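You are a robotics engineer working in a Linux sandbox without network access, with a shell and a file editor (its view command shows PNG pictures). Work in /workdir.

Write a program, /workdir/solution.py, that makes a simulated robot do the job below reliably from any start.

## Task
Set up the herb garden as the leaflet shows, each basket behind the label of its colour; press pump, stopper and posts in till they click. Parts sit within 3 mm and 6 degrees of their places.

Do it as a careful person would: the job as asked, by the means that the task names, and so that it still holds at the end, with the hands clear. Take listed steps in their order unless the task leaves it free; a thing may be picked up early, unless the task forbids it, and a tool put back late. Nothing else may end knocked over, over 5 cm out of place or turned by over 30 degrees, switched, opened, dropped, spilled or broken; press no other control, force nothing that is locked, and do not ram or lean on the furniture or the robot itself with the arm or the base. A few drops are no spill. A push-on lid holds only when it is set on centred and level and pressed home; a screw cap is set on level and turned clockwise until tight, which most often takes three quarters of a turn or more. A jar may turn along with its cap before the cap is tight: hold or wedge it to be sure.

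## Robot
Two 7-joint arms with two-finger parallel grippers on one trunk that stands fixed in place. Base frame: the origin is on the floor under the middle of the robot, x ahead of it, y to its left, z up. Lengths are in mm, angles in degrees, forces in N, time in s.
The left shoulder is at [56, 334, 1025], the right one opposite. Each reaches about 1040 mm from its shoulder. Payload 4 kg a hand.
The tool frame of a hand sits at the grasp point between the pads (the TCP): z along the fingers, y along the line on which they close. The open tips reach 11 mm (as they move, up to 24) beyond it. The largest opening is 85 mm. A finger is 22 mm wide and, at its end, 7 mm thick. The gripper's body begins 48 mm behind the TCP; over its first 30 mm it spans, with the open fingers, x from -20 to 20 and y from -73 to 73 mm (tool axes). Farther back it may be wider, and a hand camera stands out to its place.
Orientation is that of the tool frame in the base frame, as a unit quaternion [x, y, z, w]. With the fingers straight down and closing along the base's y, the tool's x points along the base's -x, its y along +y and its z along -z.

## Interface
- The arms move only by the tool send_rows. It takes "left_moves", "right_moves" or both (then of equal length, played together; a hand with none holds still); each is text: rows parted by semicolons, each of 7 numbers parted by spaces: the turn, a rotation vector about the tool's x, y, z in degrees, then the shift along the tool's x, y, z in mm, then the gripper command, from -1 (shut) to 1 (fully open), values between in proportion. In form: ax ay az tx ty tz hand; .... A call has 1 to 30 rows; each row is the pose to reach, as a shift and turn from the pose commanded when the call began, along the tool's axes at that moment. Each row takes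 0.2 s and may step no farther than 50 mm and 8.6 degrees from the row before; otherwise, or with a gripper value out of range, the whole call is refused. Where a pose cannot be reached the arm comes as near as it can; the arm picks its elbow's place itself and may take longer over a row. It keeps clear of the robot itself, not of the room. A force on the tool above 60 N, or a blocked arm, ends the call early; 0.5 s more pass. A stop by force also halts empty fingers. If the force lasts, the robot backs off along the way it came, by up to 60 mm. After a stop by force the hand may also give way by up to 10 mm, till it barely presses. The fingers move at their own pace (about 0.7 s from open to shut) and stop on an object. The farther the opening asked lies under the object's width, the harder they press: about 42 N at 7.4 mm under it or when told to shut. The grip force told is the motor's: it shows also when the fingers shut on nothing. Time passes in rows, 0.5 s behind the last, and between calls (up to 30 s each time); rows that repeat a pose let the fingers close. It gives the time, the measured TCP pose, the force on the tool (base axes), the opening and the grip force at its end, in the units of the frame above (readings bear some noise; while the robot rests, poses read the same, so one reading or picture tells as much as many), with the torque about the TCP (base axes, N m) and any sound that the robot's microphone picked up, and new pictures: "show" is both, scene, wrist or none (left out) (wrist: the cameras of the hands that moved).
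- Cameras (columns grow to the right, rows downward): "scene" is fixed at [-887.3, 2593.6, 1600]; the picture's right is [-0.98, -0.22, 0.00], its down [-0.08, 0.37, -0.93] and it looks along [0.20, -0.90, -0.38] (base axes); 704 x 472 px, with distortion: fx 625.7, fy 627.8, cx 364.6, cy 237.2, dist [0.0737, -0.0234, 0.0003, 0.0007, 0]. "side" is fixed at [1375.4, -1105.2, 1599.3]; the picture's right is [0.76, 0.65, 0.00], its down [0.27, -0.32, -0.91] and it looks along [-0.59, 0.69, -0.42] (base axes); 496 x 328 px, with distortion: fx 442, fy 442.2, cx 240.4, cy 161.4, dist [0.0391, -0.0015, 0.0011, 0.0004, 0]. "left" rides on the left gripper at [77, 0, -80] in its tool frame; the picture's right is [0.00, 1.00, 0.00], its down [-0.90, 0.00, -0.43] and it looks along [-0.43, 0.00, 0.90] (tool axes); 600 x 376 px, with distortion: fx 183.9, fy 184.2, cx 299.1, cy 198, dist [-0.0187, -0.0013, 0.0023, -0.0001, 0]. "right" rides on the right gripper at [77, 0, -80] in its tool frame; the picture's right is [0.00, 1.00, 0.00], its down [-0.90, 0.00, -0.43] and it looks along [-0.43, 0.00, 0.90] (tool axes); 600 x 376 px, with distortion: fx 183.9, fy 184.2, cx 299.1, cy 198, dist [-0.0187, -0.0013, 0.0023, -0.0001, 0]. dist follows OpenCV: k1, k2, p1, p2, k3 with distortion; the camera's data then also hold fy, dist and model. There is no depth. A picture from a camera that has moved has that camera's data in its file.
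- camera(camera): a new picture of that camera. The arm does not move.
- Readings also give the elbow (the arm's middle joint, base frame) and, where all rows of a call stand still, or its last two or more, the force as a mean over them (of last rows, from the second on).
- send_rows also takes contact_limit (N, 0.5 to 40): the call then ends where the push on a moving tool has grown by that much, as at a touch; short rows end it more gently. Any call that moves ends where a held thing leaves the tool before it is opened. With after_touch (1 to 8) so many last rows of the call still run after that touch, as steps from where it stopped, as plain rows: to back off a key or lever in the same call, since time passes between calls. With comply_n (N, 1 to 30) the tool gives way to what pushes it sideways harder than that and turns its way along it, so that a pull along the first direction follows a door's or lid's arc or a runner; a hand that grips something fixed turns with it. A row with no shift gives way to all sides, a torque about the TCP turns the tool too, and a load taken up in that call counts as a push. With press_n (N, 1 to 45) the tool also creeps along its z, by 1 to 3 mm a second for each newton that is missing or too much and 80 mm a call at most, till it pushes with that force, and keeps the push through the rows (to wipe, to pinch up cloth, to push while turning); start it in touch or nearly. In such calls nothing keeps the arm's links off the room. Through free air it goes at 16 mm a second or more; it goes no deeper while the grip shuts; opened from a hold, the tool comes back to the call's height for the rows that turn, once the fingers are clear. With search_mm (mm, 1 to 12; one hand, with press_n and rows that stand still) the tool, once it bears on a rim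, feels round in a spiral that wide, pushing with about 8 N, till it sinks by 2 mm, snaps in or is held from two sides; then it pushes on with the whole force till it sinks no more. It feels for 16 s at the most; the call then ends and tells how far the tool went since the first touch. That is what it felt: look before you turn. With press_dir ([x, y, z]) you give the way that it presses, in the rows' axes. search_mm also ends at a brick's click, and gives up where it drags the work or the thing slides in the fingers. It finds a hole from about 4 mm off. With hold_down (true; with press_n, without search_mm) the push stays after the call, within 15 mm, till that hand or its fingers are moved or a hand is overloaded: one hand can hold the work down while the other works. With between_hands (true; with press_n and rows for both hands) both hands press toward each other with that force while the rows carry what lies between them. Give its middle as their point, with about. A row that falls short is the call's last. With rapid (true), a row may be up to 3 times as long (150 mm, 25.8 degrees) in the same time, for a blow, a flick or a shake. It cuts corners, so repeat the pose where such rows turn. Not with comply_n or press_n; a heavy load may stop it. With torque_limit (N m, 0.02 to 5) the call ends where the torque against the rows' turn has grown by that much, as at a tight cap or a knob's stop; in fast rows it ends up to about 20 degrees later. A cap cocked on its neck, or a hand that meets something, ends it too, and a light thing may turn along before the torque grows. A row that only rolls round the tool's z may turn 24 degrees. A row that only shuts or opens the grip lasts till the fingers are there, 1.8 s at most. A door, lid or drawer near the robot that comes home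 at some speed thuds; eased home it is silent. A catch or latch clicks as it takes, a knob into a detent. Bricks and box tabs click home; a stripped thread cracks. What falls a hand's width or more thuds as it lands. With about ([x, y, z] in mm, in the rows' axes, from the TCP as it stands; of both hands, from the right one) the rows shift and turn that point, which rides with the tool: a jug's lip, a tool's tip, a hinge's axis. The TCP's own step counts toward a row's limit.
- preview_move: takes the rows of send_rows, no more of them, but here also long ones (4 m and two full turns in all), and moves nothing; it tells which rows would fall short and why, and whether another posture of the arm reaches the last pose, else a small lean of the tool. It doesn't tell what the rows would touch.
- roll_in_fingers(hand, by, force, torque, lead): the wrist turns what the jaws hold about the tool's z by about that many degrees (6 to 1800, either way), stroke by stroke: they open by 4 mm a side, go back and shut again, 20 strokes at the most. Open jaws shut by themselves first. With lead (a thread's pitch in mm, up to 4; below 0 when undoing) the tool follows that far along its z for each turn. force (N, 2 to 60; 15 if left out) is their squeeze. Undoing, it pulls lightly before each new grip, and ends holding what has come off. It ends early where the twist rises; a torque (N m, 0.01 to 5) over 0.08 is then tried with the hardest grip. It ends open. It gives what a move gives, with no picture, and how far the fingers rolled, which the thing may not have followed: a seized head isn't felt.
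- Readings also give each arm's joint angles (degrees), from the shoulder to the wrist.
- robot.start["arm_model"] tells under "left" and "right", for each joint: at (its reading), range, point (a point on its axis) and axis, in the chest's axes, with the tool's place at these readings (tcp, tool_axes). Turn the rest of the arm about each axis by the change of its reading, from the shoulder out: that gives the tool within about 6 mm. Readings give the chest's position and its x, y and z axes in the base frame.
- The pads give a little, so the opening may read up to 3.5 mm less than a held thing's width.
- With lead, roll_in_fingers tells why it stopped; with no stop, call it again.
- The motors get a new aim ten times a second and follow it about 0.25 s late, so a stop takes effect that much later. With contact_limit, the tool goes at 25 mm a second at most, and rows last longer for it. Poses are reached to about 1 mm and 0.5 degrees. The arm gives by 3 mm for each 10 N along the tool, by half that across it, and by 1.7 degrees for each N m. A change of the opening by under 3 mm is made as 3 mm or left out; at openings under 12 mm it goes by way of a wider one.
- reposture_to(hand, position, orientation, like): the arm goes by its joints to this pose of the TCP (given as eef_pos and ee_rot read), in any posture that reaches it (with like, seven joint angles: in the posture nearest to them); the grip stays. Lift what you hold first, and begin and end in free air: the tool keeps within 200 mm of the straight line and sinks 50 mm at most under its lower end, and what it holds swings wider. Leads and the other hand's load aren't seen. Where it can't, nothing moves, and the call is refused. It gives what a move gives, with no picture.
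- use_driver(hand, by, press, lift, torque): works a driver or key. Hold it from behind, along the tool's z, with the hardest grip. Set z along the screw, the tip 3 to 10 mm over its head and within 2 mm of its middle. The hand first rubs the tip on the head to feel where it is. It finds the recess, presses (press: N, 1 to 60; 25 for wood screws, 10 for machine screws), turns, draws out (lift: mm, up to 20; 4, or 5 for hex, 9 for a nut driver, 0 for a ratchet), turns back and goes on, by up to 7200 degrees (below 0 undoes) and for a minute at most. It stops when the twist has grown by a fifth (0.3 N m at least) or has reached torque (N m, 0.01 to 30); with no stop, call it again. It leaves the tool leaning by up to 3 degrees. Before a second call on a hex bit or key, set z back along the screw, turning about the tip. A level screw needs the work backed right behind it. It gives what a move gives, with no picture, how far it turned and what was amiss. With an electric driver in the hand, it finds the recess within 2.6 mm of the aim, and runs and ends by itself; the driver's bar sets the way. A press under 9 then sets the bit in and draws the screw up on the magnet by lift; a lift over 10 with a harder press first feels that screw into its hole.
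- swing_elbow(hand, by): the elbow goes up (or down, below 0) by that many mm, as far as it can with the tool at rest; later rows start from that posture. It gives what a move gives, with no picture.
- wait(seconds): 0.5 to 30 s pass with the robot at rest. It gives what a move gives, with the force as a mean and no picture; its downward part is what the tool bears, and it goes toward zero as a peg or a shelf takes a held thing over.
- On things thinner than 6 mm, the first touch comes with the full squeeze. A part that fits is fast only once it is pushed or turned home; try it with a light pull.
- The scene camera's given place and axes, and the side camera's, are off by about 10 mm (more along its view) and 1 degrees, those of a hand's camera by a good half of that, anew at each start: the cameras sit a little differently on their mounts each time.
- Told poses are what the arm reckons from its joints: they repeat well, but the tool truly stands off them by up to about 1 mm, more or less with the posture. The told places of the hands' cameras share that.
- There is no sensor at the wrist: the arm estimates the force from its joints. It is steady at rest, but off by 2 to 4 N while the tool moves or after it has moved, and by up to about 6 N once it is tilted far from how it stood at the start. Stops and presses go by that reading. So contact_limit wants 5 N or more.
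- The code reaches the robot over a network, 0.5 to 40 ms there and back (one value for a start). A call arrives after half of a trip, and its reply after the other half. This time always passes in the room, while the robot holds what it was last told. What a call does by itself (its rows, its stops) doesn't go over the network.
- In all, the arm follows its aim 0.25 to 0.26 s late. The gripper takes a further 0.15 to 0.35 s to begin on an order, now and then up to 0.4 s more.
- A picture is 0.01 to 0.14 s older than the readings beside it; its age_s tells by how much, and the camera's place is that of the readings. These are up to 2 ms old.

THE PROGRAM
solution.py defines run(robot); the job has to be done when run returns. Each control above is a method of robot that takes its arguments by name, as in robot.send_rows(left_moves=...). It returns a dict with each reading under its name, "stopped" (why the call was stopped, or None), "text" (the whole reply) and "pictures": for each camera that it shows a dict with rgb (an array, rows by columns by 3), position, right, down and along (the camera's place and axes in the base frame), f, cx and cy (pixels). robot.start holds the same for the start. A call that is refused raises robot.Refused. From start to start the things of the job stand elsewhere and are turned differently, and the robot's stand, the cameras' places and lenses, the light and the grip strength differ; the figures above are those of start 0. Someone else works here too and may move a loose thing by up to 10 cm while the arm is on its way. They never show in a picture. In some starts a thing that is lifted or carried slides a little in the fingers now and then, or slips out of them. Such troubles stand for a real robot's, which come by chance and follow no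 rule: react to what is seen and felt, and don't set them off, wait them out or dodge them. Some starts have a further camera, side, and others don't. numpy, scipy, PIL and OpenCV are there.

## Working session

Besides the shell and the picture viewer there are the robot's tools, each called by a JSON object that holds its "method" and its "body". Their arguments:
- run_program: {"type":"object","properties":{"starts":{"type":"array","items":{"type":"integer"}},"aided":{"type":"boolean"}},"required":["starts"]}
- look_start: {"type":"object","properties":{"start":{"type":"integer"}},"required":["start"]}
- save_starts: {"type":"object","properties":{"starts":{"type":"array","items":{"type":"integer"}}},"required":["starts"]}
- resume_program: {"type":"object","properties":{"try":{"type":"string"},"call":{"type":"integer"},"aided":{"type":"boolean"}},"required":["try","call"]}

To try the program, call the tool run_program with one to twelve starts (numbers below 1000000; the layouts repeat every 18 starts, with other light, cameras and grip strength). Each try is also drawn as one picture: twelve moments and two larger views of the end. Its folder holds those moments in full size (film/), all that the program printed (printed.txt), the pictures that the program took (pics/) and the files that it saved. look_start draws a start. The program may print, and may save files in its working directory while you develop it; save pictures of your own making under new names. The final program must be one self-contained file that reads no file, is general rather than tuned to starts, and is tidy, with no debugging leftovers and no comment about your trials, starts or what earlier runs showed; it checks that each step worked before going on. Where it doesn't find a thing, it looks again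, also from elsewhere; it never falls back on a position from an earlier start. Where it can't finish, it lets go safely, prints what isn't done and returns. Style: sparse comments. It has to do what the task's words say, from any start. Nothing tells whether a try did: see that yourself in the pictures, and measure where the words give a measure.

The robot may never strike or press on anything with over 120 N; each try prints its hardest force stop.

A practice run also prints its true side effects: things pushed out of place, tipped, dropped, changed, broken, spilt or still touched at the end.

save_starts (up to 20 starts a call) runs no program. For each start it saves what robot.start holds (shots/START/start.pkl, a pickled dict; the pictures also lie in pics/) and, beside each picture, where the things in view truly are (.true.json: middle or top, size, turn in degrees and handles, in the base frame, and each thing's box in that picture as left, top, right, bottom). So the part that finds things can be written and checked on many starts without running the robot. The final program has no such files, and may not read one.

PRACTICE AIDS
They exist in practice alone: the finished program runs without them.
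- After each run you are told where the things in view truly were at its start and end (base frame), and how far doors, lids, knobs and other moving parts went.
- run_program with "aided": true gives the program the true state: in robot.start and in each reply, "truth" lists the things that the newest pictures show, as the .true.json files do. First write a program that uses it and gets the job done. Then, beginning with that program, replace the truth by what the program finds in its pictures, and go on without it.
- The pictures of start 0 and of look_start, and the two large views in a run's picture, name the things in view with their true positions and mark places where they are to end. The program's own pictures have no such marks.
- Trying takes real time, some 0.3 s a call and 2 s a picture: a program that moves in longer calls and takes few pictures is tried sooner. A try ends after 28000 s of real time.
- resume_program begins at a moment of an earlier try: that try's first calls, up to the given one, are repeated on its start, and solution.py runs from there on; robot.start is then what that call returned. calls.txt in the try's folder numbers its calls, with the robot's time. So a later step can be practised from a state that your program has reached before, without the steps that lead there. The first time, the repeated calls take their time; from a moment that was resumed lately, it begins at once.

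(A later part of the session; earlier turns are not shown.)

```bash
cd /workdir/dev; cat src/10* src/20* src/30* src/40*
```

```text
"""Sets up the herb garden: pump, deck, stopper, baskets, plugs, domes, posts, light bar.

Units are mm, degrees and N. Poses are 4x4 matrices. A part's own frame has its origin
in the middle of its foot and, in the finished garden, the axes of the tank.
"""
import collections
import contextlib
import functools
import itertools
import re

import cv2
import numpy as np
from scipy import ndimage
from scipy.optimize import least_squares
from scipy.spatial.transform import Rotation

X, Y, Z = np.eye(3)
HANDS = ("left", "right")


# ---------------------------------------------------------------- geometry

def vec(*values):
    return np.array(values, float)


def norm(v):
    return np.sqrt((v * v).sum(-1))


def unit(v):
    return v / np.maximum(norm(v), 1e-9)[..., None]


def turn(rotvec):
    return Rotation.from_rotvec(rotvec, degrees=True).as_matrix()


def rotvec_of(R):
    return Rotation.from_matrix(R).as_rotvec(degrees=True)


def angle(a, b):
    return np.degrees(np.arccos(np.clip((unit(a) * unit(b)).sum(-1), -1, 1)))


def swing(a, b):
    """The shortest rotation that takes direction a to direction b."""
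    axis = np.cross(a, b)
    return turn((unit(axis) if norm(axis) > 1e-9 else Y) * angle(a, b))


def pose(p=(0, 0, 0), R=np.eye(3)):
    T = np.eye(4)
    T[:3, :3], T[:3, 3] = R, p
    return T


def inverse(T):
    return pose(-T[:3, 3] @ T[:3, :3], T[:3, :3].T)


def shifted(T, by):
    return pose(T[:3, 3] + by, T[:3, :3])


def to_world(T, P):
    return P @ T[:3, :3].T + T[:3, 3]


def to_local(T, P):
    return (P - T[:3, 3]) @ T[:3, :3]


def spread(a, b, step):
    n = max(int(round(abs(b - a) / step)), 1)
    return a + (b - a) * (np.arange(n) + 0.5) / n


def slab(origin, way, low, high):
    way = np.where(np.abs(way) < 1e-9, 1e-9, way)
    a, b = (low - origin) / way, (high - origin) / way
    return np.minimum(a, b), np.maximum(a, b)


class Box:
    def __init__(self, half_x, half_y, z0, z1, at=(0, 0), colour=None):
        self.centre = vec(*at, (z0 + z1) / 2)
        self.half = vec(half_x, half_y, (z1 - z0) / 2)
        self.colour = colour

    def distance(self, P):
        q = np.abs(P - self.centre) - self.half
        return norm(np.maximum(q, 0)) + np.minimum(q.max(-1), 0)

    def span(self, eye, way, grow):
        """Where the rays eye + t * way enter and leave."""
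        a, b = slab(eye - self.centre, way, -self.half - grow, self.half + grow)
        return a.max(-1), b.min(-1)

    def hull(self):
        return self.centre + self.half * vec(*itertools.product((-1, 1), repeat=3))

    def edges(self, eye, step):
        points, tangents = [], []
        for i, a, b in itertools.product(range(3), (-1, 1), (-1, 1)):
            if self.half[i] > 2.5:
                along = spread(1.5 - self.half[i], self.half[i] - 1.5, step)
                start = self.centre + np.roll([0, a, b], i) * self.half
                points.append(start + np.outer(along, np.eye(3)[i]))
                tangents.append(np.tile(np.eye(3)[i], (len(along), 1)))
        return np.vstack(points), np.vstack(tangents)


class Cone:
    def __init__(self, r0, r1, z0, z1, at=(0, 0), colour=None):
        self.r0, self.r1, self.z0, self.z1 = r0, r1, z0, z1
        self.at = vec(*at, 0)
        self.slope = (r1 - r0) / (z1 - z0)
        self.colour = colour

    def radius(self, z):
        return self.r0 + self.slope * (z - self.z0)

    def distance(self, P):
        z = P[..., 2]
        r = np.hypot(P[..., 0] - self.at[0], P[..., 1] - self.at[1])
        a = r - self.radius(np.clip(z, self.z0, self.z1))
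        b = np.maximum(self.z0 - z, z - self.z1)
        return np.hypot(np.maximum(a, 0), np.maximum(b, 0)) + np.minimum(np.maximum(a, b), 0)

    def span(self, eye, way, grow):
        o = eye - self.at
        t0, t1 = slab(o[..., 2], way[..., 2], self.z0 - grow, self.z1 + grow)
        r, dr = self.radius(o[..., 2]) + grow, self.slope * way[..., 2]
        a = way[..., 0] ** 2 + way[..., 1] ** 2 - dr ** 2
        a = np.where(np.abs(a) < 1e-9, 1e-9, a)
        b = way[..., 0] * o[..., 0] + way[..., 1] * o[..., 1] - r * dr
        root = b * b - a * (o[..., 0] ** 2 + o[..., 1] ** 2 - r * r)
        width = np.sqrt(np.maximum(root, 0)) / np.abs(a)
        near, far = -b / a - width, -b / a + width
        enter = np.where(a > 0, near, np.where(dr > 0, far, -np.inf))
        leave = np.where(a > 0, far, np.where(dr > 0, np.inf, near))
        return np.maximum(t0, enter), np.minimum(t1, leave)

    def ring(self, z, turns):
        out = np.stack([np.cos(turns), np.sin(turns), 0 * turns], -1)
        return self.at + self.radius(z) * out + z * Z, np.cross(Z, out)

    def hull(self):
        turns = np.radians(np.arange(0, 360, 30))
        return np.vstack([self.ring(z, turns)[0] for z in (self.z0, self.z1)])

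    def edges(self, eye, step):
        lines = [self.ring(z, spread(0, 2 * np.pi, min(step / self.radius(z), 0.5)))
                 for z in (self.z0, self.z1)]
        e = eye - self.at
        ratio = self.radius(e[2]) / max(np.hypot(e[0], e[1]), 1e-6)
        if abs(ratio) < 1:
            z = spread(self.z0, self.z1, step)
            for side in (-1, 1):
                t = np.arctan2(e[1], e[0]) + side * np.arccos(ratio)
                out = vec(np.cos(t), np.sin(t), 0)
                lines.append((self.at + np.outer(self.radius(z), out) + np.outer(z, Z),
                              np.tile(unit(Z + self.slope * out), (len(z), 1))))
        return np.vstack([p for p, _ in lines]), np.vstack([t for _, t in lines])


class Shape:
    """Solids less holes. Marks only show in pictures; walls stand in for the solids in collisions."""

    def __init__(self, solids, holes=(), marks=(), walls=None, rounding=0):
        self.solids, self.holes, self.marks = list(solids), list(holes), list(marks)
        self.walls, self.rounding = walls or self.solids, rounding
        self.hull = np.vstack([s.hull() for s in self.solids])
        self.centre = (self.hull.min(0) + self.hull.max(0)) / 2
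        self.size = np.ptp(self.hull, axis=0)
        self.radius = norm(self.hull - self.centre).max()

    def skin(self):
        """Points on the solids' edges and sides."""
        eyes = self.centre + 1000 * vec(X, Y)
        return np.vstack([self.hull] + [s.edges(eye, 7)[0] for s in self.solids for eye in eyes[:1 + isinstance(s, Cone)]])

    def distance(self, P):
        return np.min([s.distance(P) for s in self.walls], axis=0)

    def carved_distance(self, P):
        return np.max([np.min([s.distance(P) for s in self.solids], axis=0)] + [-h.distance(P) for h in self.holes], axis=0)

    def hits(self, eye, way, grow=0.0):
        """For each ray eye + t * way, the t and the index of the first solid that it meets."""
        gaps = [h.span(eye, way, 0.05 + abs(grow)) for h in self.holes]
        first = []
        for solid in self.solids:
            t0, t1 = solid.span(eye, way, grow)
            for a, b in gaps + gaps[:1]:
                t0 = np.where((a <= t0) & (t0 < b), b, t0)
            first.append(np.where((t0 < t1) & (t1 > 0), t0, np.inf))
        return np.min(first, axis=0), np.argmin(first, axis=0)


# ---------------------------------------------------------------- the kit

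TABLE_Z, BOARD_Z = 720.0, 732.0
POST_SEATS = [(0, 119), (0, -119)]
BASKET_SEATS = [(-14, 64), (-14, 0), (-14, -64)]
FILLER_SEAT = (30, -64)
CRADLE = (23.5, 0)
RINGS = [(15, -195), (15, -260), (15, -325)]
HOLDERS = [(15, -398), (90, -398)]
BASKET_COLOURS = ("green", "purple", "yellow")

RIBS = ([Box(1.5, 16, 6, 11, (CRADLE[0] + x, 0), "black") for x in (-15.3, 15.3)]
        + [Box(11, 1.5, 6, 11, (CRADLE[0], y), "black") for y in (-22.3, 22.3)])
SHAPES = {
    "tank": Shape(
        [Box(55, 136, 0, 65, colour="white")],
        [Box(47.6, 99.3, 6, 65)] + [Cone(5.6, 5.6, 46, 65, at) for at in POST_SEATS],
        RIBS,
        [Box(3.7, 136, 0, 65, (x, 0)) for x in (-51.3, 51.3)]
        + [Box(55, 18.4, 0, 65, (0, y)) for y in (-117.7, 117.7)] + [Box(55, 136, 0, 6), Box(26, 30, 6, 11, CRADLE)]),
    "pump": Shape([Box(12.7, 20, 0, 26, colour="black"), Cone(3.8, 3.8, 26, 36, colour="blue")], rounding=3),
    "deck": Shape(
        [Box(53, 104, 7, 11, colour="grey"), Box(46.6, 98.3, 0, 7, colour="grey"),
         Box(5, 25, 11, 29, (30, 0), "grey")],
        [Box(43.6, 95.3, 0, 7), Cone(10.2, 10.2, 7, 11, FILLER_SEAT)]
        + [Cone(16.5, 16.5, 7, 11, at) for at in BASKET_SEATS],
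        [Box(6, 21, 11, 11.1, (-44, y)) for _, y in BASKET_SEATS]),
    "stopper": Shape([Cone(9.5, 9.5, 0, 6, colour="blue"), Cone(14, 14, 6, 9, colour="blue"),
                      Cone(7, 7, 9, 22.5, colour="blue")]),
    "basket": Shape([Cone(12, 15.3, 0, 36), Cone(22.5, 22.5, 36, 39), Cone(18.4, 18.4, 39, 48.6)],
                    [Cone(10, 14.8, 4, 48.6)]),
    "plug": Shape([Cone(8.4, 12, 0, 46.6, colour="brown")], rounding=2.2),
    "dome": Shape([Cone(22.3, 22.3, 0, 21, colour="clear"), Cone(22.3, 19.5, 21, 26, colour="clear"),
                   Cone(19.5, 11, 26, 30, colour="clear")], [Cone(20, 20, 0, 20)]),
    "post": Shape([Cone(4.7, 4.7, 0, 18, colour="black"), Cone(7.5, 7.5, 18, 121, colour="metal"),
                   Cone(4.2, 4.2, 121, 132, colour="gold"), Cone(4.2, 2, 132, 138, colour="gold")]),
    "bar": Shape([Box(22, 135, 0, 16, colour="white")], [Cone(5.3, 5.3, 0, 16, at) for at in POST_SEATS],
                 [Box(1, 90, 16, 16.1, (x, 0)) for x in (-8, 0, 8)]),
    "board": Shape([Box(140, 430, 0, 12)] + [Cone(13.5, 13.5, 12, 23, at) for at in RINGS]
                   + [Cone(13, 13, 12, 30, at) for at in HOLDERS],
                   [Cone(10, 10, 12, 23, at) for at in RINGS] + [Cone(6, 6, 12, 30, at) for at in HOLDERS]),
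}
ROUND = ("stopper", "basket", "plug", "dome", "post")
CLICKING = ("pump", "stopper", "post")


class Part:
    def __init__(self, kind, colour=None, T=None):
        self.kind, self.colour, self.T = kind, colour, T
        self.shape = SHAPES[kind]
        self.name = f"{colour} {kind}" if colour else kind
        self.placed, self.base, self.on_base, self.views, self.score = False, None, None, [], 0

    def at(self, T):
        return Part(self.kind, self.colour, T)

    @property
    def centre(self):
        return to_world(self.T, self.shape.centre)

    @property
    def colours(self):
        return [solid.colour or self.colour for solid in self.shape.solids]

    @property
    def key_colour(self):
        return "gold" if self.kind == "post" else self.colours[0]

    def distance(self, P):
        return self.shape.distance(to_local(self.T, P))

    def hides(self, eye, P, grow=1.5):
        eye = to_local(self.T, eye)
        return self.shape.hits(eye, to_local(self.T, P) - eye, grow)[0] < 1


def symmetries(kind):
    """The turns about its z that leave a part looking the same."""
    step = 15 if kind in ROUND else 180 if kind in ("pump", "bar") else 360
    return np.array([pose(R=turn(yaw * Z)) for yaw in range(0, 360, step)])


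def misplacement(part, T):
    """How far the part's ends lie from where they would be at pose T."""
    P = np.outer((0, 1), part.shape.size * Z) if part.kind in ROUND else part.shape.hull
    return min(norm(to_world(part.T, P) - to_world(T @ S, P)).max() for S in symmetries(part.kind)[:2])


# ---------------------------------------------------------------- the hand

FULL_OPENING = 85.0
PAD_POINTS = 96
CAMERA_MOUNT = pose((77, 0, -80), Rotation.from_euler("xyz", (-25.5, 0, 90), degrees=True).as_matrix())


def tip_reach(opening):
    """How far the finger tips stand beyond the TCP."""
    return np.sqrt(57.5 ** 2 - (opening / 2 - 5.7) ** 2) - 33.5


def finger_links(opening):
    """The links of both fingers as (frame in the tool's, box)."""
    g, tip = opening / 2, tip_reach(opening)
    lean = np.radians(-7 + 46 * (1 - opening / FULL_OPENING))
    knuckle = (30.6 + 31.7 * np.cos(lean), -83.8 + 31.7 * np.sin(lean))
    heel = (g + 26.5, tip - 48.5)
    bars = [((g + 3.75, tip - 37), (g + 3.75, tip), 11, 3.75),
            ((g + 10, tip - 45), (g + 8.5, tip - 5), 6.6, 3),
            ((g + 7.5, tip - 44.3), heel, 8, 6.5),
            (heel, knuckle, 11.5, 6.5),
            ((g + 7.5, tip - 41), (13.2, -78), 17, 6),
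            ((10, -48.5), (10, -90), 12, 11)]
    links = []
    for side in (1, -1):
        for a, b, half_x, half_y in bars:
            a, b = vec(0, side * a[0], a[1]), vec(0, side * b[0], b[1])
            along = unit(b - a)
            links.append((pose(a, np.column_stack([X, np.cross(along, X), along])),
                          Box(half_x, half_y, 0, norm(b - a))))
    return links


@functools.cache
def hand_points(opening):
    """Points of the hand in the tool's frame, each with the room that it needs; the pads' points first."""
    rows = []
    for i, (frame, box) in sorted(enumerate(finger_links(opening)), key=lambda link: link[0] % 6):
        (half_x, half_y, half_z), pad = box.half, i % 6 == 0
        along = np.linspace(0, 2 * half_z, int(half_z / (3 if pad else 5)) + 2)
        P = vec(*itertools.product((-half_x, 0, half_x), (-half_y, half_y), along))
        rows += [(*p, 0.7 if i % 6 < 2 else 3.5) for p in to_world(frame, P)]
    rows += [(0, 0, z, 43 if z > -190 else 54) for z in range(-124, -330, -17)]
    rows += [(32 * np.cos(a), 32 * np.sin(a), -93, 11) for a in np.radians(range(0, 360, 30))]
    rows += [(-45, y, z, 15) for y in (-7, 7) for z in (-91, -102, -112)]
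    rows += [(x, y, z, 20) for x in (76, 91) for y in (-4, 4) for z in (-89, -103)] + [(55, 0, -112, 18)]
    rows += [(60, y, -162, 28) for y in (-27, 0, 27)]
    return vec(*rows)


def orientation(yaw, tilt):
    """Fingers down, then tilted toward the heading yaw, with the camera on that side."""
    return turn(yaw * Z) @ turn(-tilt * Y) @ np.diag((1.0, -1, -1))


# ---------------------------------------------------------------- pictures

BOARD_RGB = vec(220, 200, 158)


def above(value, limit, soft):
    return np.clip(0.5 + (value - limit) / (2 * soft), 0, 1)


# By log lightness, log red / green and log blue / green, in a picture balanced on the board.
COLOUR_RULES = {
    "green": lambda l, r, b: above(-r, 0.15, 0.12) * above(-b, 0.3, 0.15),
    "purple": lambda l, r, b: above(r, 0.18, 0.1) * above(b, 0.2, 0.15),
    "blue": lambda l, r, b: above(-r, 0.16, 0.1) * above(b, 0.12, 0.1),
    "yellow": lambda l, r, b: above(-b, 0.7, 0.15) * above(r, -0.05, 0.1),
    "gold": lambda l, r, b: above(-b, 0.77, 0.14) * above(r, 0.15, 0.1),
    "brown": lambda l, r, b: above(-l, -4.7, 0.2) * above(r, 0.22, 0.08) * above(2 * r + b, 0.22, 0.1) * above(-b, 0.05, 0.1),
    "black": lambda l, r, b: above(-l, -4.75, 0.25) * above(-np.abs(r), -0.24 - 0.15 * (l < 3.6), 0.08) * above(b, -0.45, 0.15),
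    "grey": lambda l, r, b: above(-l, -5.1, 0.15) * above(-np.abs(r), -0.15, 0.07) * above(-np.abs(b), -0.2, 0.08),
    "white": lambda l, r, b: above(l, 4.85, 0.2) * above(b + 0.3 * np.maximum(5.3 - l, 0), -0.12, 0.06) * above(-np.abs(r), -0.2, 0.08),
    "clear": lambda l, r, b: above(l, 4.85, 0.2) * above(-np.abs(b - 0.03), -0.2, 0.06) * above(-np.abs(r + 0.08), -0.12, 0.04),
}


def sample(image, pixels):
    """Bilinear values of an image at pixels of any shape (..., 2)."""
    count = pixels.size // 2
    flat = np.zeros((count // 512 + 1, 512, 2), np.float32)
    flat.reshape(-1, 2)[:count] = pixels.reshape(-1, 2)
    values = cv2.remap(image, flat, None, cv2.INTER_LINEAR, borderMode=cv2.BORDER_REPLICATE)
    return values.reshape(-1, *image.shape[2:])[:count].reshape(pixels.shape[:-1] + image.shape[2:])


class View:
    """One picture of a hand's camera."""

    def __init__(self, picture, hand, opening):
        self.hand, self.opening = hand, opening
        self.rgb = np.asarray(picture["rgb"])[..., :3]
        self.focal = vec(picture["f"], picture.get("fy", picture["f"]))
        self.middle = vec(picture["cx"], picture["cy"])
        self.lens = np.resize(np.asarray(picture.get("dist", [0]), float), 5)
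        axes = np.column_stack([picture["right"], picture["down"], picture["along"]])
        self.camera = pose(picture["position"], Rotation.from_matrix(axes).as_matrix())
        self.tool = self.camera @ inverse(CAMERA_MOUNT)
        self.smooth = cv2.GaussianBlur(self.rgb.astype(np.float32), (0, 0), 0.6)
        self.links = finger_links(opening)
        self.gain, self.blind, self.masks, self.likenesses = np.ones(3), False, {}, {}

    def mount(self, error):
        """Sets the camera off its nominal mount by a shift and a turn along the tool's axes."""
        self.camera = self.tool @ pose(CAMERA_MOUNT[:3, 3] + error[:3], turn(error[3:6]) @ CAMERA_MOUNT[:3, :3])

    @property
    def eye(self):
        return self.camera[:3, 3]

    def project(self, P):
        q = to_local(self.camera, P)
        depth = np.maximum(q[..., 2], 1e-3)
        a, b = np.clip(q[..., 0] / depth, -2.6, 2.6), np.clip(q[..., 1] / depth, -2, 2)
        k1, k2, p1, p2, _ = self.lens
        r = a * a + b * b
        k = 1 + k1 * r + k2 * r * r
        flat = np.stack([a * k + 2 * p1 * a * b + p2 * (r + 2 * a * a),
                         b * k + p1 * (r + 2 * b * b) + 2 * p2 * a * b], -1)
        return flat * self.focal + self.middle

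    def directions(self, pixels):
        """Rays through pixels, in the camera's axes."""
        K = vec([self.focal[0], 0, self.middle[0]], [0, self.focal[1], self.middle[1]], Z)
        flat = cv2.undistortPoints(np.vstack([pixels, (0, 0)]).astype(float)[:, None], K, self.lens)[:-1, 0]
        return np.column_stack([flat, np.ones(len(flat))])

    def framed(self, pixels, border=2):
        return ((pixels >= border) & (pixels <= vec(*self.rgb.shape[1::-1]) - 1 - border)).all(-1)

    def behind_fingers(self, P, grow=1.0):
        eye = to_local(self.tool, self.eye)
        way = to_local(self.tool, P) - eye
        hidden = np.zeros(P.shape[:-1], bool)
        for frame, box in self.links:
            t0, t1 = box.span(to_local(frame, eye), way @ frame[:3, :3], grow)
            hidden |= (t0 < t1) & (t0 < 1) & (t1 > 0)
        return hidden

    def sees(self, P, others=()):
        seen = self.framed(self.project(P)) & (not self.blind)
        if seen.any():
            Q = P[seen]
            hidden = self.behind_fingers(Q)
            way = unit(Q - self.eye)
            for part in others:
                near = norm(np.cross(way, part.centre - self.eye)) < part.shape.radius + 3
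                if near.any():
                    hidden[near] |= part.hides(self.eye, Q[near])
            seen[seen] = ~hidden
        return seen

    def outline(self, T, solids):
        """The mask of the pixels that these solids cover."""
        mask = np.zeros(self.rgb.shape[:2], np.uint8)
        for solid in solids:
            corners = to_world(T, solid.hull())
            points = corners[:, None] + np.linspace(0, 1, 5)[:, None, None, None] * (corners - corners[:, None])
            points = points[to_local(self.camera, points)[..., 2] > 5]
            if len(points) > 2:
                cv2.fillConvexPoly(mask, cv2.convexHull(np.round(self.project(points)).astype(np.int32)), 1)
        return cv2.dilate(mask, np.ones((3, 3))) > 0

    def fingers(self):
        return np.any([self.outline(self.tool @ frame, [box]) for frame, box in self.links], axis=0)

    def ranges(self, part):
        """The flat indices of the pixels that show a part, and its distance in each."""
        key = part.kind, part.T.tobytes()
        if key not in self.masks:
            solids = part.shape.solids[part.kind == "board":]
            rows, columns = np.nonzero(self.outline(part.T, solids))
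            rays = unit(self.directions(np.column_stack([columns, rows]))) @ self.camera[:3, :3].T
            far = Shape(solids, part.shape.holes).hits(to_local(part.T, self.eye), rays @ part.T[:3, :3], 1.5)[0]
            self.masks[key] = (rows * self.rgb.shape[1] + columns)[np.isfinite(far)], far[np.isfinite(far)]
        return self.masks[key]

    @staticmethod
    def features(rgb):
        q = np.log(rgb + 10)
        return q.mean(-1), q[..., 0] - q[..., 1], q[..., 2] - q[..., 1]

    def likeness(self, colour):
        """For each pixel, from 0 to 1, how well it matches the colour."""
        if colour not in COLOUR_RULES:
            return np.ones((1, 1), np.float32)
        if colour not in self.likenesses:
            self.likenesses = dict(list(self.likenesses.items())[-1:])
            self.likenesses[colour] = COLOUR_RULES[colour](*self.features(self.smooth * np.float32(self.gain)))
        return self.likenesses[colour]


def board_colours(views):
    P = vec(*itertools.product(range(540, 800, 13), range(-290, 300, 20), [BOARD_Z]))
    return np.vstack([sample(view.smooth, view.project(P[view.sees(P)])) for view in views])


def washed_out(views):
    return np.mean(board_colours(views).min(1) > 245) > 0.6


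def board_gain(views):
    """The factors that give the board its usual colour in these pictures."""
    rgb = board_colours(views)
    _, red, blue = View.features(rgb)
    rgb = rgb[(np.abs(red - 0.12) < 0.2) & (np.abs(blue + 0.3) < 0.24)]
    if len(rgb) < 50:
        return np.ones(3)
    return BOARD_RGB / np.median(rgb[rgb.sum(1) >= np.percentile(rgb.sum(1), 25)], axis=0)
```

```bash
cd /workdir/dev; cat src/45* src/50* src/55*
```

```text
# ---------------------------------------------------------------- finding how a camera sits on its mount

# Outline of an open finger in the tool's frame, from point to point with the finger on the right.
FINGER_OUTLINE = vec([(9.87, -49.34, 8.3), (9.87, -43.83, 8.08)],
                     [(7.9, -42.6, 10.5), (-6.9, -42.6, 10.5)],
                     [(-11.04, -42.6, 4), (-11.04, -42.6, -24)],
                     [(6.53, -56.22, -33), (6.53, -56.07, -15.1)],
                     [(11.32, -71.47, -62.4), (11.32, -73.26, -48.5)],
                     [(6.56, -70.02, -34.5), (6.56, -63.69, -32.3)],
                     [(9.55, -12.56, -48.62), (9.55, -6.51, -48.77)])


def matched_rays(views):
    """For each pair of pictures, the rays of the spots that show in both."""
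    sift = cv2.SIFT_create(contrastThreshold=0.015, enable_precise_upscale=True)
    spots = []
    for view in views:
        mask = 1 - cv2.dilate(view.outline(view.tool, [Box(22, 85, -85, 20)]).astype(np.uint8), np.ones((15, 15)))
        keys, looks = sift.detectAndCompute(cv2.cvtColor(view.rgb, cv2.COLOR_RGB2GRAY), mask)
        small = [key.size < 12 for key in keys]
        if sum(small) > 8:
            spots.append((view, view.directions([key.pt for key in keys])[small], unit(np.sqrt(looks[small]))))
    pairs = []
    for (a, rays_a, looks_a), (b, rays_b, looks_b) in itertools.combinations(spots, 2):
        gap = 1 - looks_a @ looks_b.T
        best, (first, second) = gap.argmin(1), np.sort(gap)[:, :2].T
        sure = (first < 0.64 * second) & (gap.argmin(0)[best] == np.arange(len(best)))
        pairs.append((a, b, rays_a[sure], rays_b[best[sure]]))
    return pairs


def finger_spots(view, image, reach):
    """Points of the fingers' outline, the pixels where the image shows them, and the normals there."""
    lines = np.vstack([FINGER_OUTLINE, FINGER_OUTLINE[:, ::-1] * (1, -1, 1)])
    P = to_world(view.tool, lines[:, :1] + spread(0, 1, 0.125)[:, None] * (lines[:, 1:] - lines[:, :1]))
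    pixel = view.project(P)
    normal = unit(np.gradient(pixel, axis=1))[..., ::-1] * (1, -1)
    offsets = np.arange(-reach - 3, reach + 3.1, 0.125)
    across = sample(image, pixel[:, :, None] + offsets[:, None] * normal[:, :, None])
    rise = 8 * ndimage.gaussian_filter1d(across, 5, order=1)[..., 24:-24]
    found = (rise.max(-1) > 5) & view.framed(pixel)
    return P[found], (pixel + offsets[24:-24][rise.argmax(-1), None] * normal)[found], normal[found]


def mount_error(views):
    """The shift and turn of the camera that make the room agree between its pictures and put the fingers right."""
    pairs = matched_rays(views)
    red = np.mean([view.smooth[..., 0] for view in views], axis=0)

    def misfit(error, fingers):
        for view in views:
            view.mount(error)
        misses = [error / (40, 40, 40, 3, 3, 3, 1)]
        for a, b, rays_a, rays_b in pairs:
            Ra, Rb = a.camera[:3, :3], b.camera[:3, :3]
            line_b = np.cross(b.eye - a.eye, rays_a @ Ra.T) @ Rb
            line_a = np.cross(b.eye - a.eye, rays_b @ Rb.T) @ Ra
            misses.append(a.focal[0] * (line_b * rays_b).sum(1) / np.hypot(norm(line_a[:, :2]), norm(line_b[:, :2])))
        if fingers:
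            P, pixel, normal = fingers
            misses.append(((views[0].project(P) - pixel) * normal).sum(1) + error[6])
        return np.concatenate(misses)

    error = np.zeros(7)
    for scale, reach in ((3, 0), (1, 0), (0.3, 0), (1, 6), (0.3, 2)):
        views[0].mount(error)
        fingers = reach and finger_spots(views[0], red, reach)
        error = least_squares(misfit, error, loss="cauchy", f_scale=scale, args=(fingers,), xtol=1e-4).x
    return error[:6]


# ---------------------------------------------------------------- fitting a part to pictures

def own_edges(shape, eye, step):
    """The edges seen from eye: points, tangents, the outside's side (+1, -1 or 0) and the solid."""
    lines = [s.edges(eye, step) for s in shape.solids + shape.holes + shape.marks]
    P, tangent = np.vstack([p for p, _ in lines]), np.vstack([t for _, t in lines])
    way = P - eye
    seen = (shape.hits(eye, way, -0.3)[0] > 1) & (np.abs(angle(way, tangent) - 90) < 78)
    P, tangent, way = P[seen], tangent[seen], way[seen]
    across = unit(np.cross(way, tangent))
    (t_left, left), (t_right, right) = (shape.hits(eye, way + 0.5 * side * across) for side in (1, -1))
    side = np.isinf(t_left).astype(int) - np.isinf(t_right)
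    seen, solid = np.isfinite(np.minimum(t_left, t_right)), np.where(t_left < t_right, left, right)
    flat = norm(across[:, :2]) if isinstance(shape.solids[0], Cone) else np.abs(across[:, :2]).sum(1)
    P -= ((solid == 0) * side * shape.rounding * (flat + np.abs(across[:, 2]) - 1))[:, None] * across
    return P[seen], tangent[seen], side[seen], solid[seen]


class Edges:
    """A part's expected edges in some pictures, and the steps of colour found across them."""

    def __init__(self, part, views, others, reach):
        offsets = np.arange(-reach - 2, reach + 2.1, 0.5)
        rows = [self.in_view(part, view, others, offsets) for view in views]
        self.slope, self.offset, self.strength, outer, colour = (np.concatenate(column) for column in zip(*rows))
        share = np.bincount(colour, minlength=1) / max(len(colour), 1)
        self.weight = np.where(outer, 1, 0.4) * np.clip(0.3 / share[colour], 1, 4)

    @staticmethod
    def in_view(part, view, others, offsets):
        shape, T = part.shape, part.T
        step = max(2.2 * norm(part.centre - view.eye) / view.focal[0], shape.radius / 30)
        P, tangent, side, solid = own_edges(shape, to_local(T, view.eye), step)
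        P, tangent = to_world(T, P), tangent @ T[:3, :3].T
        keep = view.sees(P, others) & ((side != 0) | (part.kind != "dome"))
        P, tangent, side, solid = P[keep], tangent[keep], side[keep], solid[keep]
        pixel = view.project(P)
        jacobian = np.stack([view.project(P + 0.1 * axis) - pixel for axis in (X, Y, Z)], -1) / 0.1
        along = unit(np.einsum("nij,nj->ni", jacobian, tangent))
        normal = along[:, ::-1] * [-1, 1] * np.where(side == 0, 1, side)[:, None]
        line = pixel[:, None] + offsets[:, None] * normal[:, None]
        rgb = sum(sample(view.smooth, line + k * along[:, None]) for k in (-0.8, 0, 0.8)) / 3
        change = norm(rgb[:, 4:-2] - rgb[:, 2:-4])
        before, peak, after = change[:, :-2], change[:, 1:-1], change[:, 2:]
        is_peak = (peak > before) & (peak >= after)
        offset = offsets[4:-4] + 0.25 * (before - after) / np.minimum(before - 2 * peak + after, -1e-6) * is_peak
        match = np.zeros(line.shape[:2])
        for i, colour in enumerate(part.colours):
            match[solid == i] = sample(view.likeness(colour), line[solid == i])
        inner, outer = match[:, :-8], match[:, 8:]
        gate = np.where(side[:, None] == 0, np.maximum(inner, outer), inner)
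        faint = 2 + 0.04 * rgb[:, 4:-4].mean(-1)
        strength = is_peak * peak ** 2 / (peak ** 2 + faint ** 2) * (0.15 + 0.85 * gate)
        strength *= np.sqrt(peak / np.maximum(peak.max(1, keepdims=True, initial=0), 1e-6))
        push = np.einsum("ni,nij->nj", normal, jacobian)
        slope = np.hstack([push, np.radians(np.cross(P - part.centre, push))])
        return slope, offset, strength, side != 0, np.array([part.colours.index(c) for c in part.colours])[solid]

    def agreement(self, move=np.zeros(6), width=0.7):
        miss = self.offset - (self.slope @ move)[:, None]
        return self.strength * np.exp(-0.5 * (miss / width) ** 2), miss


def moved(part, move):
    """The part's pose after a shift and a turn about its middle."""
    R = turn(move[3:])
    return pose(part.centre + move[:3] + R @ (part.T[:3, 3] - part.centre), R @ part.T[:3, :3])


def freedom(shift=(0, 0, 0), tilt=(0, 0, 0), R=np.eye(3)):
    """Columns: the shifts and turns along R's axes by which a pose is in doubt."""
    return np.kron(np.eye(2), R) * np.r_[shift, tilt]


def refine(part, views, others, doubt, widths=(2.5, 1.3, 0.7)):
    """The part, moved so that its edges lie on those in the pictures, and how well they do."""
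    total = np.zeros(doubt.shape[1])
    for width in widths:
        edges = Edges(part, views, others, int(2 * width + 2))
        slope, step = edges.slope @ doubt, np.zeros(len(total))
        for _ in range(6):
            weight, miss = edges.agreement(doubt @ step, width)
            weight /= (weight.sum(1, keepdims=True) + 0.15) * 3 * width ** 2
            stiffness = (slope.T * weight.sum(1)) @ slope + np.eye(len(step))
            step += np.linalg.solve(stiffness, slope.T @ (weight * miss).sum(1) - total - step)
        total += step
        part = part.at(moved(part, doubt @ step))
    best = edges.agreement(doubt @ step)[0].max(1, initial=0)
    part.count = len(best)
    part.score = np.average(np.r_[best, 0], weights=np.r_[edges.weight, 2])
    part.spread = np.sqrt(np.diag(doubt @ np.linalg.inv(stiffness) @ doubt.T))
    return part


# ---------------------------------------------------------------- finding a part

WORK_SPACE = vec((470, -640, TABLE_Z - 4), (920, 640, 876))
LOOK_ALIKE = [{"white", "clear"}, {"white", "grey"}, {"grey", "black"}, {"yellow", "gold"}]
# The ways that a part may rest, as turns about its own x and y.
ATTITUDES = {
    "tank": [(0, 0)],
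    "deck": [(0, 0), (0, 165)],
    "bar": [(0, 0), (0, 22), (0, 90), (0, 180)],
    "pump": [(0, 0), (0, 90), (90, 0)],
    "stopper": [(0, 0), (0, 60), (0, 120), (0, 180)],
    "basket": [(0, 0), (0, 30), (0, 75), (0, 180)],
    "plug": [(0, 0), (0, 25), (0, 86), (0, 180)],
    "dome": [(0, 0), (0, 25), (0, 90), (0, 180)],
    "post": [(0, 0), (0, 90)],
}


class Volume:
    """A box of space, cut into cells on which the pictures vote by colour."""

    CELL = 4.0

    def __init__(self, views, low, high):
        self.axes = [np.arange(a, b, self.CELL, dtype=np.float32) for a, b in zip(low, high)]
        self.views, self.low = views, vec(*low)
        self.pixels = np.zeros((len(views), *map(len, self.axes)), np.int32)
        for view, pixels in zip(views, self.pixels):
            for x, index in zip(self.axes[0], pixels):
                pixel = np.round(view.project(np.stack(np.broadcast_arrays(x, *np.ix_(*self.axes[1:])), -1)))
                index[:] = (pixel[..., 1] * view.rgb.shape[1] + pixel[..., 0]) * view.framed(pixel, 1)

    def votes(self, colour, known):
        """For each cell, the share of the pictures that show the colour there."""
        yes, count = np.zeros((2, *self.pixels.shape[1:]), np.float32)
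        for view, index in zip(self.views, self.pixels):
            free = np.where(view.fingers, 0, 9999).astype(np.float32).ravel()
            free[0] = 0
            for part in known:
                pixels, distance = view.ranges(part)
                alike = any(c == colour or {c, colour} in LOOK_ALIKE for c in part.colours)
                free[pixels] = 0 if alike else np.minimum(free[pixels], distance)
            seen = sum(np.ix_(*[(axis - np.float32(at)) ** 2 for axis, at in zip(self.axes, view.eye)])) < (free ** 2).take(index)
            yes += seen * view.likeness(colour).take(index)
            count += seen
        return yes / (count + 0.15 * len(self.views))

    def guesses(self, part, known, places):
        """Poses of the part that fit the votes: at the best few places, several ways to rest."""
        shape, votes = part.shape, self.votes(part.key_colour, known)
        stride = 2 if part.kind in ("tank", "deck", "bar") else 1
        coarse = votes[::stride, ::stride, ::stride]
        around = ndimage.uniform_filter(coarse, (25, 25, 1) if stride > 1 else (17, 17, 1))
        best = np.argsort(around - coarse, axis=None)[:12000 if stride > 1 else 3000]
        cells = np.column_stack(np.unravel_index(best, coarse.shape)) * stride
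        margin = int((2 * shape.radius + 10) / self.CELL)
        votes = np.pad((255 * votes).astype(np.uint8), margin, "edge")
        steps = np.array(votes.strides) // votes.itemsize
        start, anchors = ((cells + margin) @ steps)[:, None], self.low + cells * self.CELL
        starts, scores = [], []
        for tilt in ATTITUDES[part.kind]:
            inside, outside, anchor = template(part.kind, tilt)
            for yaw in yaws(part.kind, tilt):
                R = turn(yaw * Z) @ turn((*tilt, 0))
                within, without = (votes.take(start + np.round((P - anchor) @ R.T / self.CELL).astype(int) @ steps).mean(1)
                                   for P in (inside, outside))
                foot = anchors[:, 2] + ((shape.hull - anchor) @ R[2]).min()
                sunk = np.abs(foot - BOARD_Z) if part.kind == "tank" else TABLE_Z - foot
                scores.append(np.float32((within - without) / 255 - 0.02 * np.maximum(sunk - 3, 0)))
                starts.append((tilt, yaw, pose(-R @ anchor, R)))
        scores, found = np.array(scores), []
        first, apart = scores.max(), 45 if part.kind in ("pump", "post") else 90
        for _ in range(places):
            top = scores.max()
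            if top < max(0.5 * first, 0.04):
                break
            near = np.flatnonzero(norm(anchors - anchors[scores.max(0).argmax()]) < np.clip(shape.radius, 22, 40))
            taken = []
            for i in np.argsort(-scores[:, near].max(1)):
                tilt, yaw, T = starts[i]
                j = near[scores[i, near].argmax()]
                if scores[i, j] > 0.65 * top and all(t != tilt or abs((y - yaw + 180) % 360 - 180) >= apart for t, y in taken):
                    taken.append((tilt, yaw))
                    found.append(grounded(shape, shifted(T, anchors[j]), known))
            scores[:, near] = -1
        return found


def yaws(kind, tilt):
    if kind == "tank":
        return range(-40, 41, 4)
    if kind in ROUND and tilt[1] % 180 == 0:
        return [0]
    symmetric = kind in ("pump", "bar") and tilt[1] % 180 == tilt[0] == 0
    return range(0, 180 if symmetric else 360, {"deck": 6, "bar": 5, "post": 6}.get(kind, 15))


@functools.cache
def template(kind, tilt):
    """Points just inside and just outside the sides of the part's key colour, and a point well within."""
    part = Part(kind, "green")
    body = Shape([s for s, c in zip(part.shape.solids, part.colours) if c == part.key_colour][:1 if kind == "deck" else 3])
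    P = body.centre + (body.size + 14) * np.random.default_rng(0).uniform(-0.5, 0.5, (20000, 3))
    anchor = body.centre
    if kind == "tank":
        anchor, P[:, 2] = vec(25, 118, 61), 61
    distance = body.distance(P)
    normal = unit(np.stack([body.distance(P + 0.01 * axis) - distance for axis in (X, Y, Z)], -1))
    facing = normal @ turn((*tilt, 0)).T
    shell = (distance > 3) & (distance < 7) & (np.abs(facing[:, 2]) < 0.5)
    picks = np.concatenate([np.flatnonzero(shell & (facing @ side > 0.7))[:24] for side in (X, Y, -X, -Y)])
    return (P - (distance + 3)[:, None] * normal)[picks], P[picks], anchor


def grounded(shape, T, known):
    """The pose set down on the board or the table, if it is near that."""
    P = to_world(T, shape.skin)
    over = np.all([other.distance(P * (1, 1, 0) + (BOARD_Z - 6) * Z) < 0 for other in known if other.kind == "board"], axis=0)
    height = (P[:, 2] - np.where(over, BOARD_Z, TABLE_Z)).min()
    return shifted(T, -height * (abs(height) < 14) * Z)


def support_gap(part, known):
    """How far the part floats over what could bear it; below 0 where it sinks in."""
    P = to_world(part.T, part.shape.skin)
    rooms = [P[:, 2].min() - TABLE_Z]
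    for other in known:
        if norm(other.centre - part.centre) < other.shape.radius + part.shape.radius:
            Q = to_world(other.T, other.shape.skin)
            rooms += [other.shape.carved_distance(to_local(other.T, P)).min(), part.shape.carved_distance(to_local(part.T, Q)).min()]
    return min(rooms)


def merit(fit, known, slack=2.5):
    gap = 0 if fit.kind == "tank" else support_gap(fit, known)
    return (fit.score - 0.2 - 0.04 * max(gap - slack, 2 * (-gap - slack), 0)) * np.sqrt(fit.count)


def levelled(fit, views, known):
    """The fit set flat on one of its faces, where the pictures bear that out."""
    up = fit.T[2, :3]
    flat = np.round(up) * (Z if fit.kind in ROUND else 1)
    if flat.any() and angle(up, flat) < 12:
        start = fit.at(moved(fit, np.r_[0, 0, 0, rotvec_of(swing(fit.T[:3, :3] @ flat, Z))]))
        level = refine(start, views, known, freedom((3, 3, 3), (0, 0, 3)), (1.3, 0.7))
        if level.score > 0.93 * fit.score or fit.kind == "tank":
            return level
    return fit


def find(part, volume, known, places=3, guesses=()):
    """The pose of the part that suits the pictures best, as a fit; None if nothing has its colour."""
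    doubt, rough = freedom((6, 6, 6), (10, 10, 10)), []
    for T in [*guesses, *volume.guesses(part, known, places)]:
        views = sorted(volume.views, key=lambda view: norm(view.eye - T[:3, 3]))[:9]
        rough.append(refine(part.at(T), views[::1 + len(views) // 6], known, doubt, (4, 2.5, 1.5)))
    rough.sort(key=lambda fit: -merit(fit, known, 4))
    distinct = [fit for i, fit in enumerate(rough) if all(misplacement(fit, other.T) > 3 for other in rough[:i])]
    fits = [levelled(refine(fit, volume.views, known, doubt), volume.views, known) for fit in distinct[:4]]
    return max(fits, key=lambda fit: merit(fit, known) + (part.T is not None and misplacement(fit, part.T) < 5), default=None)
```

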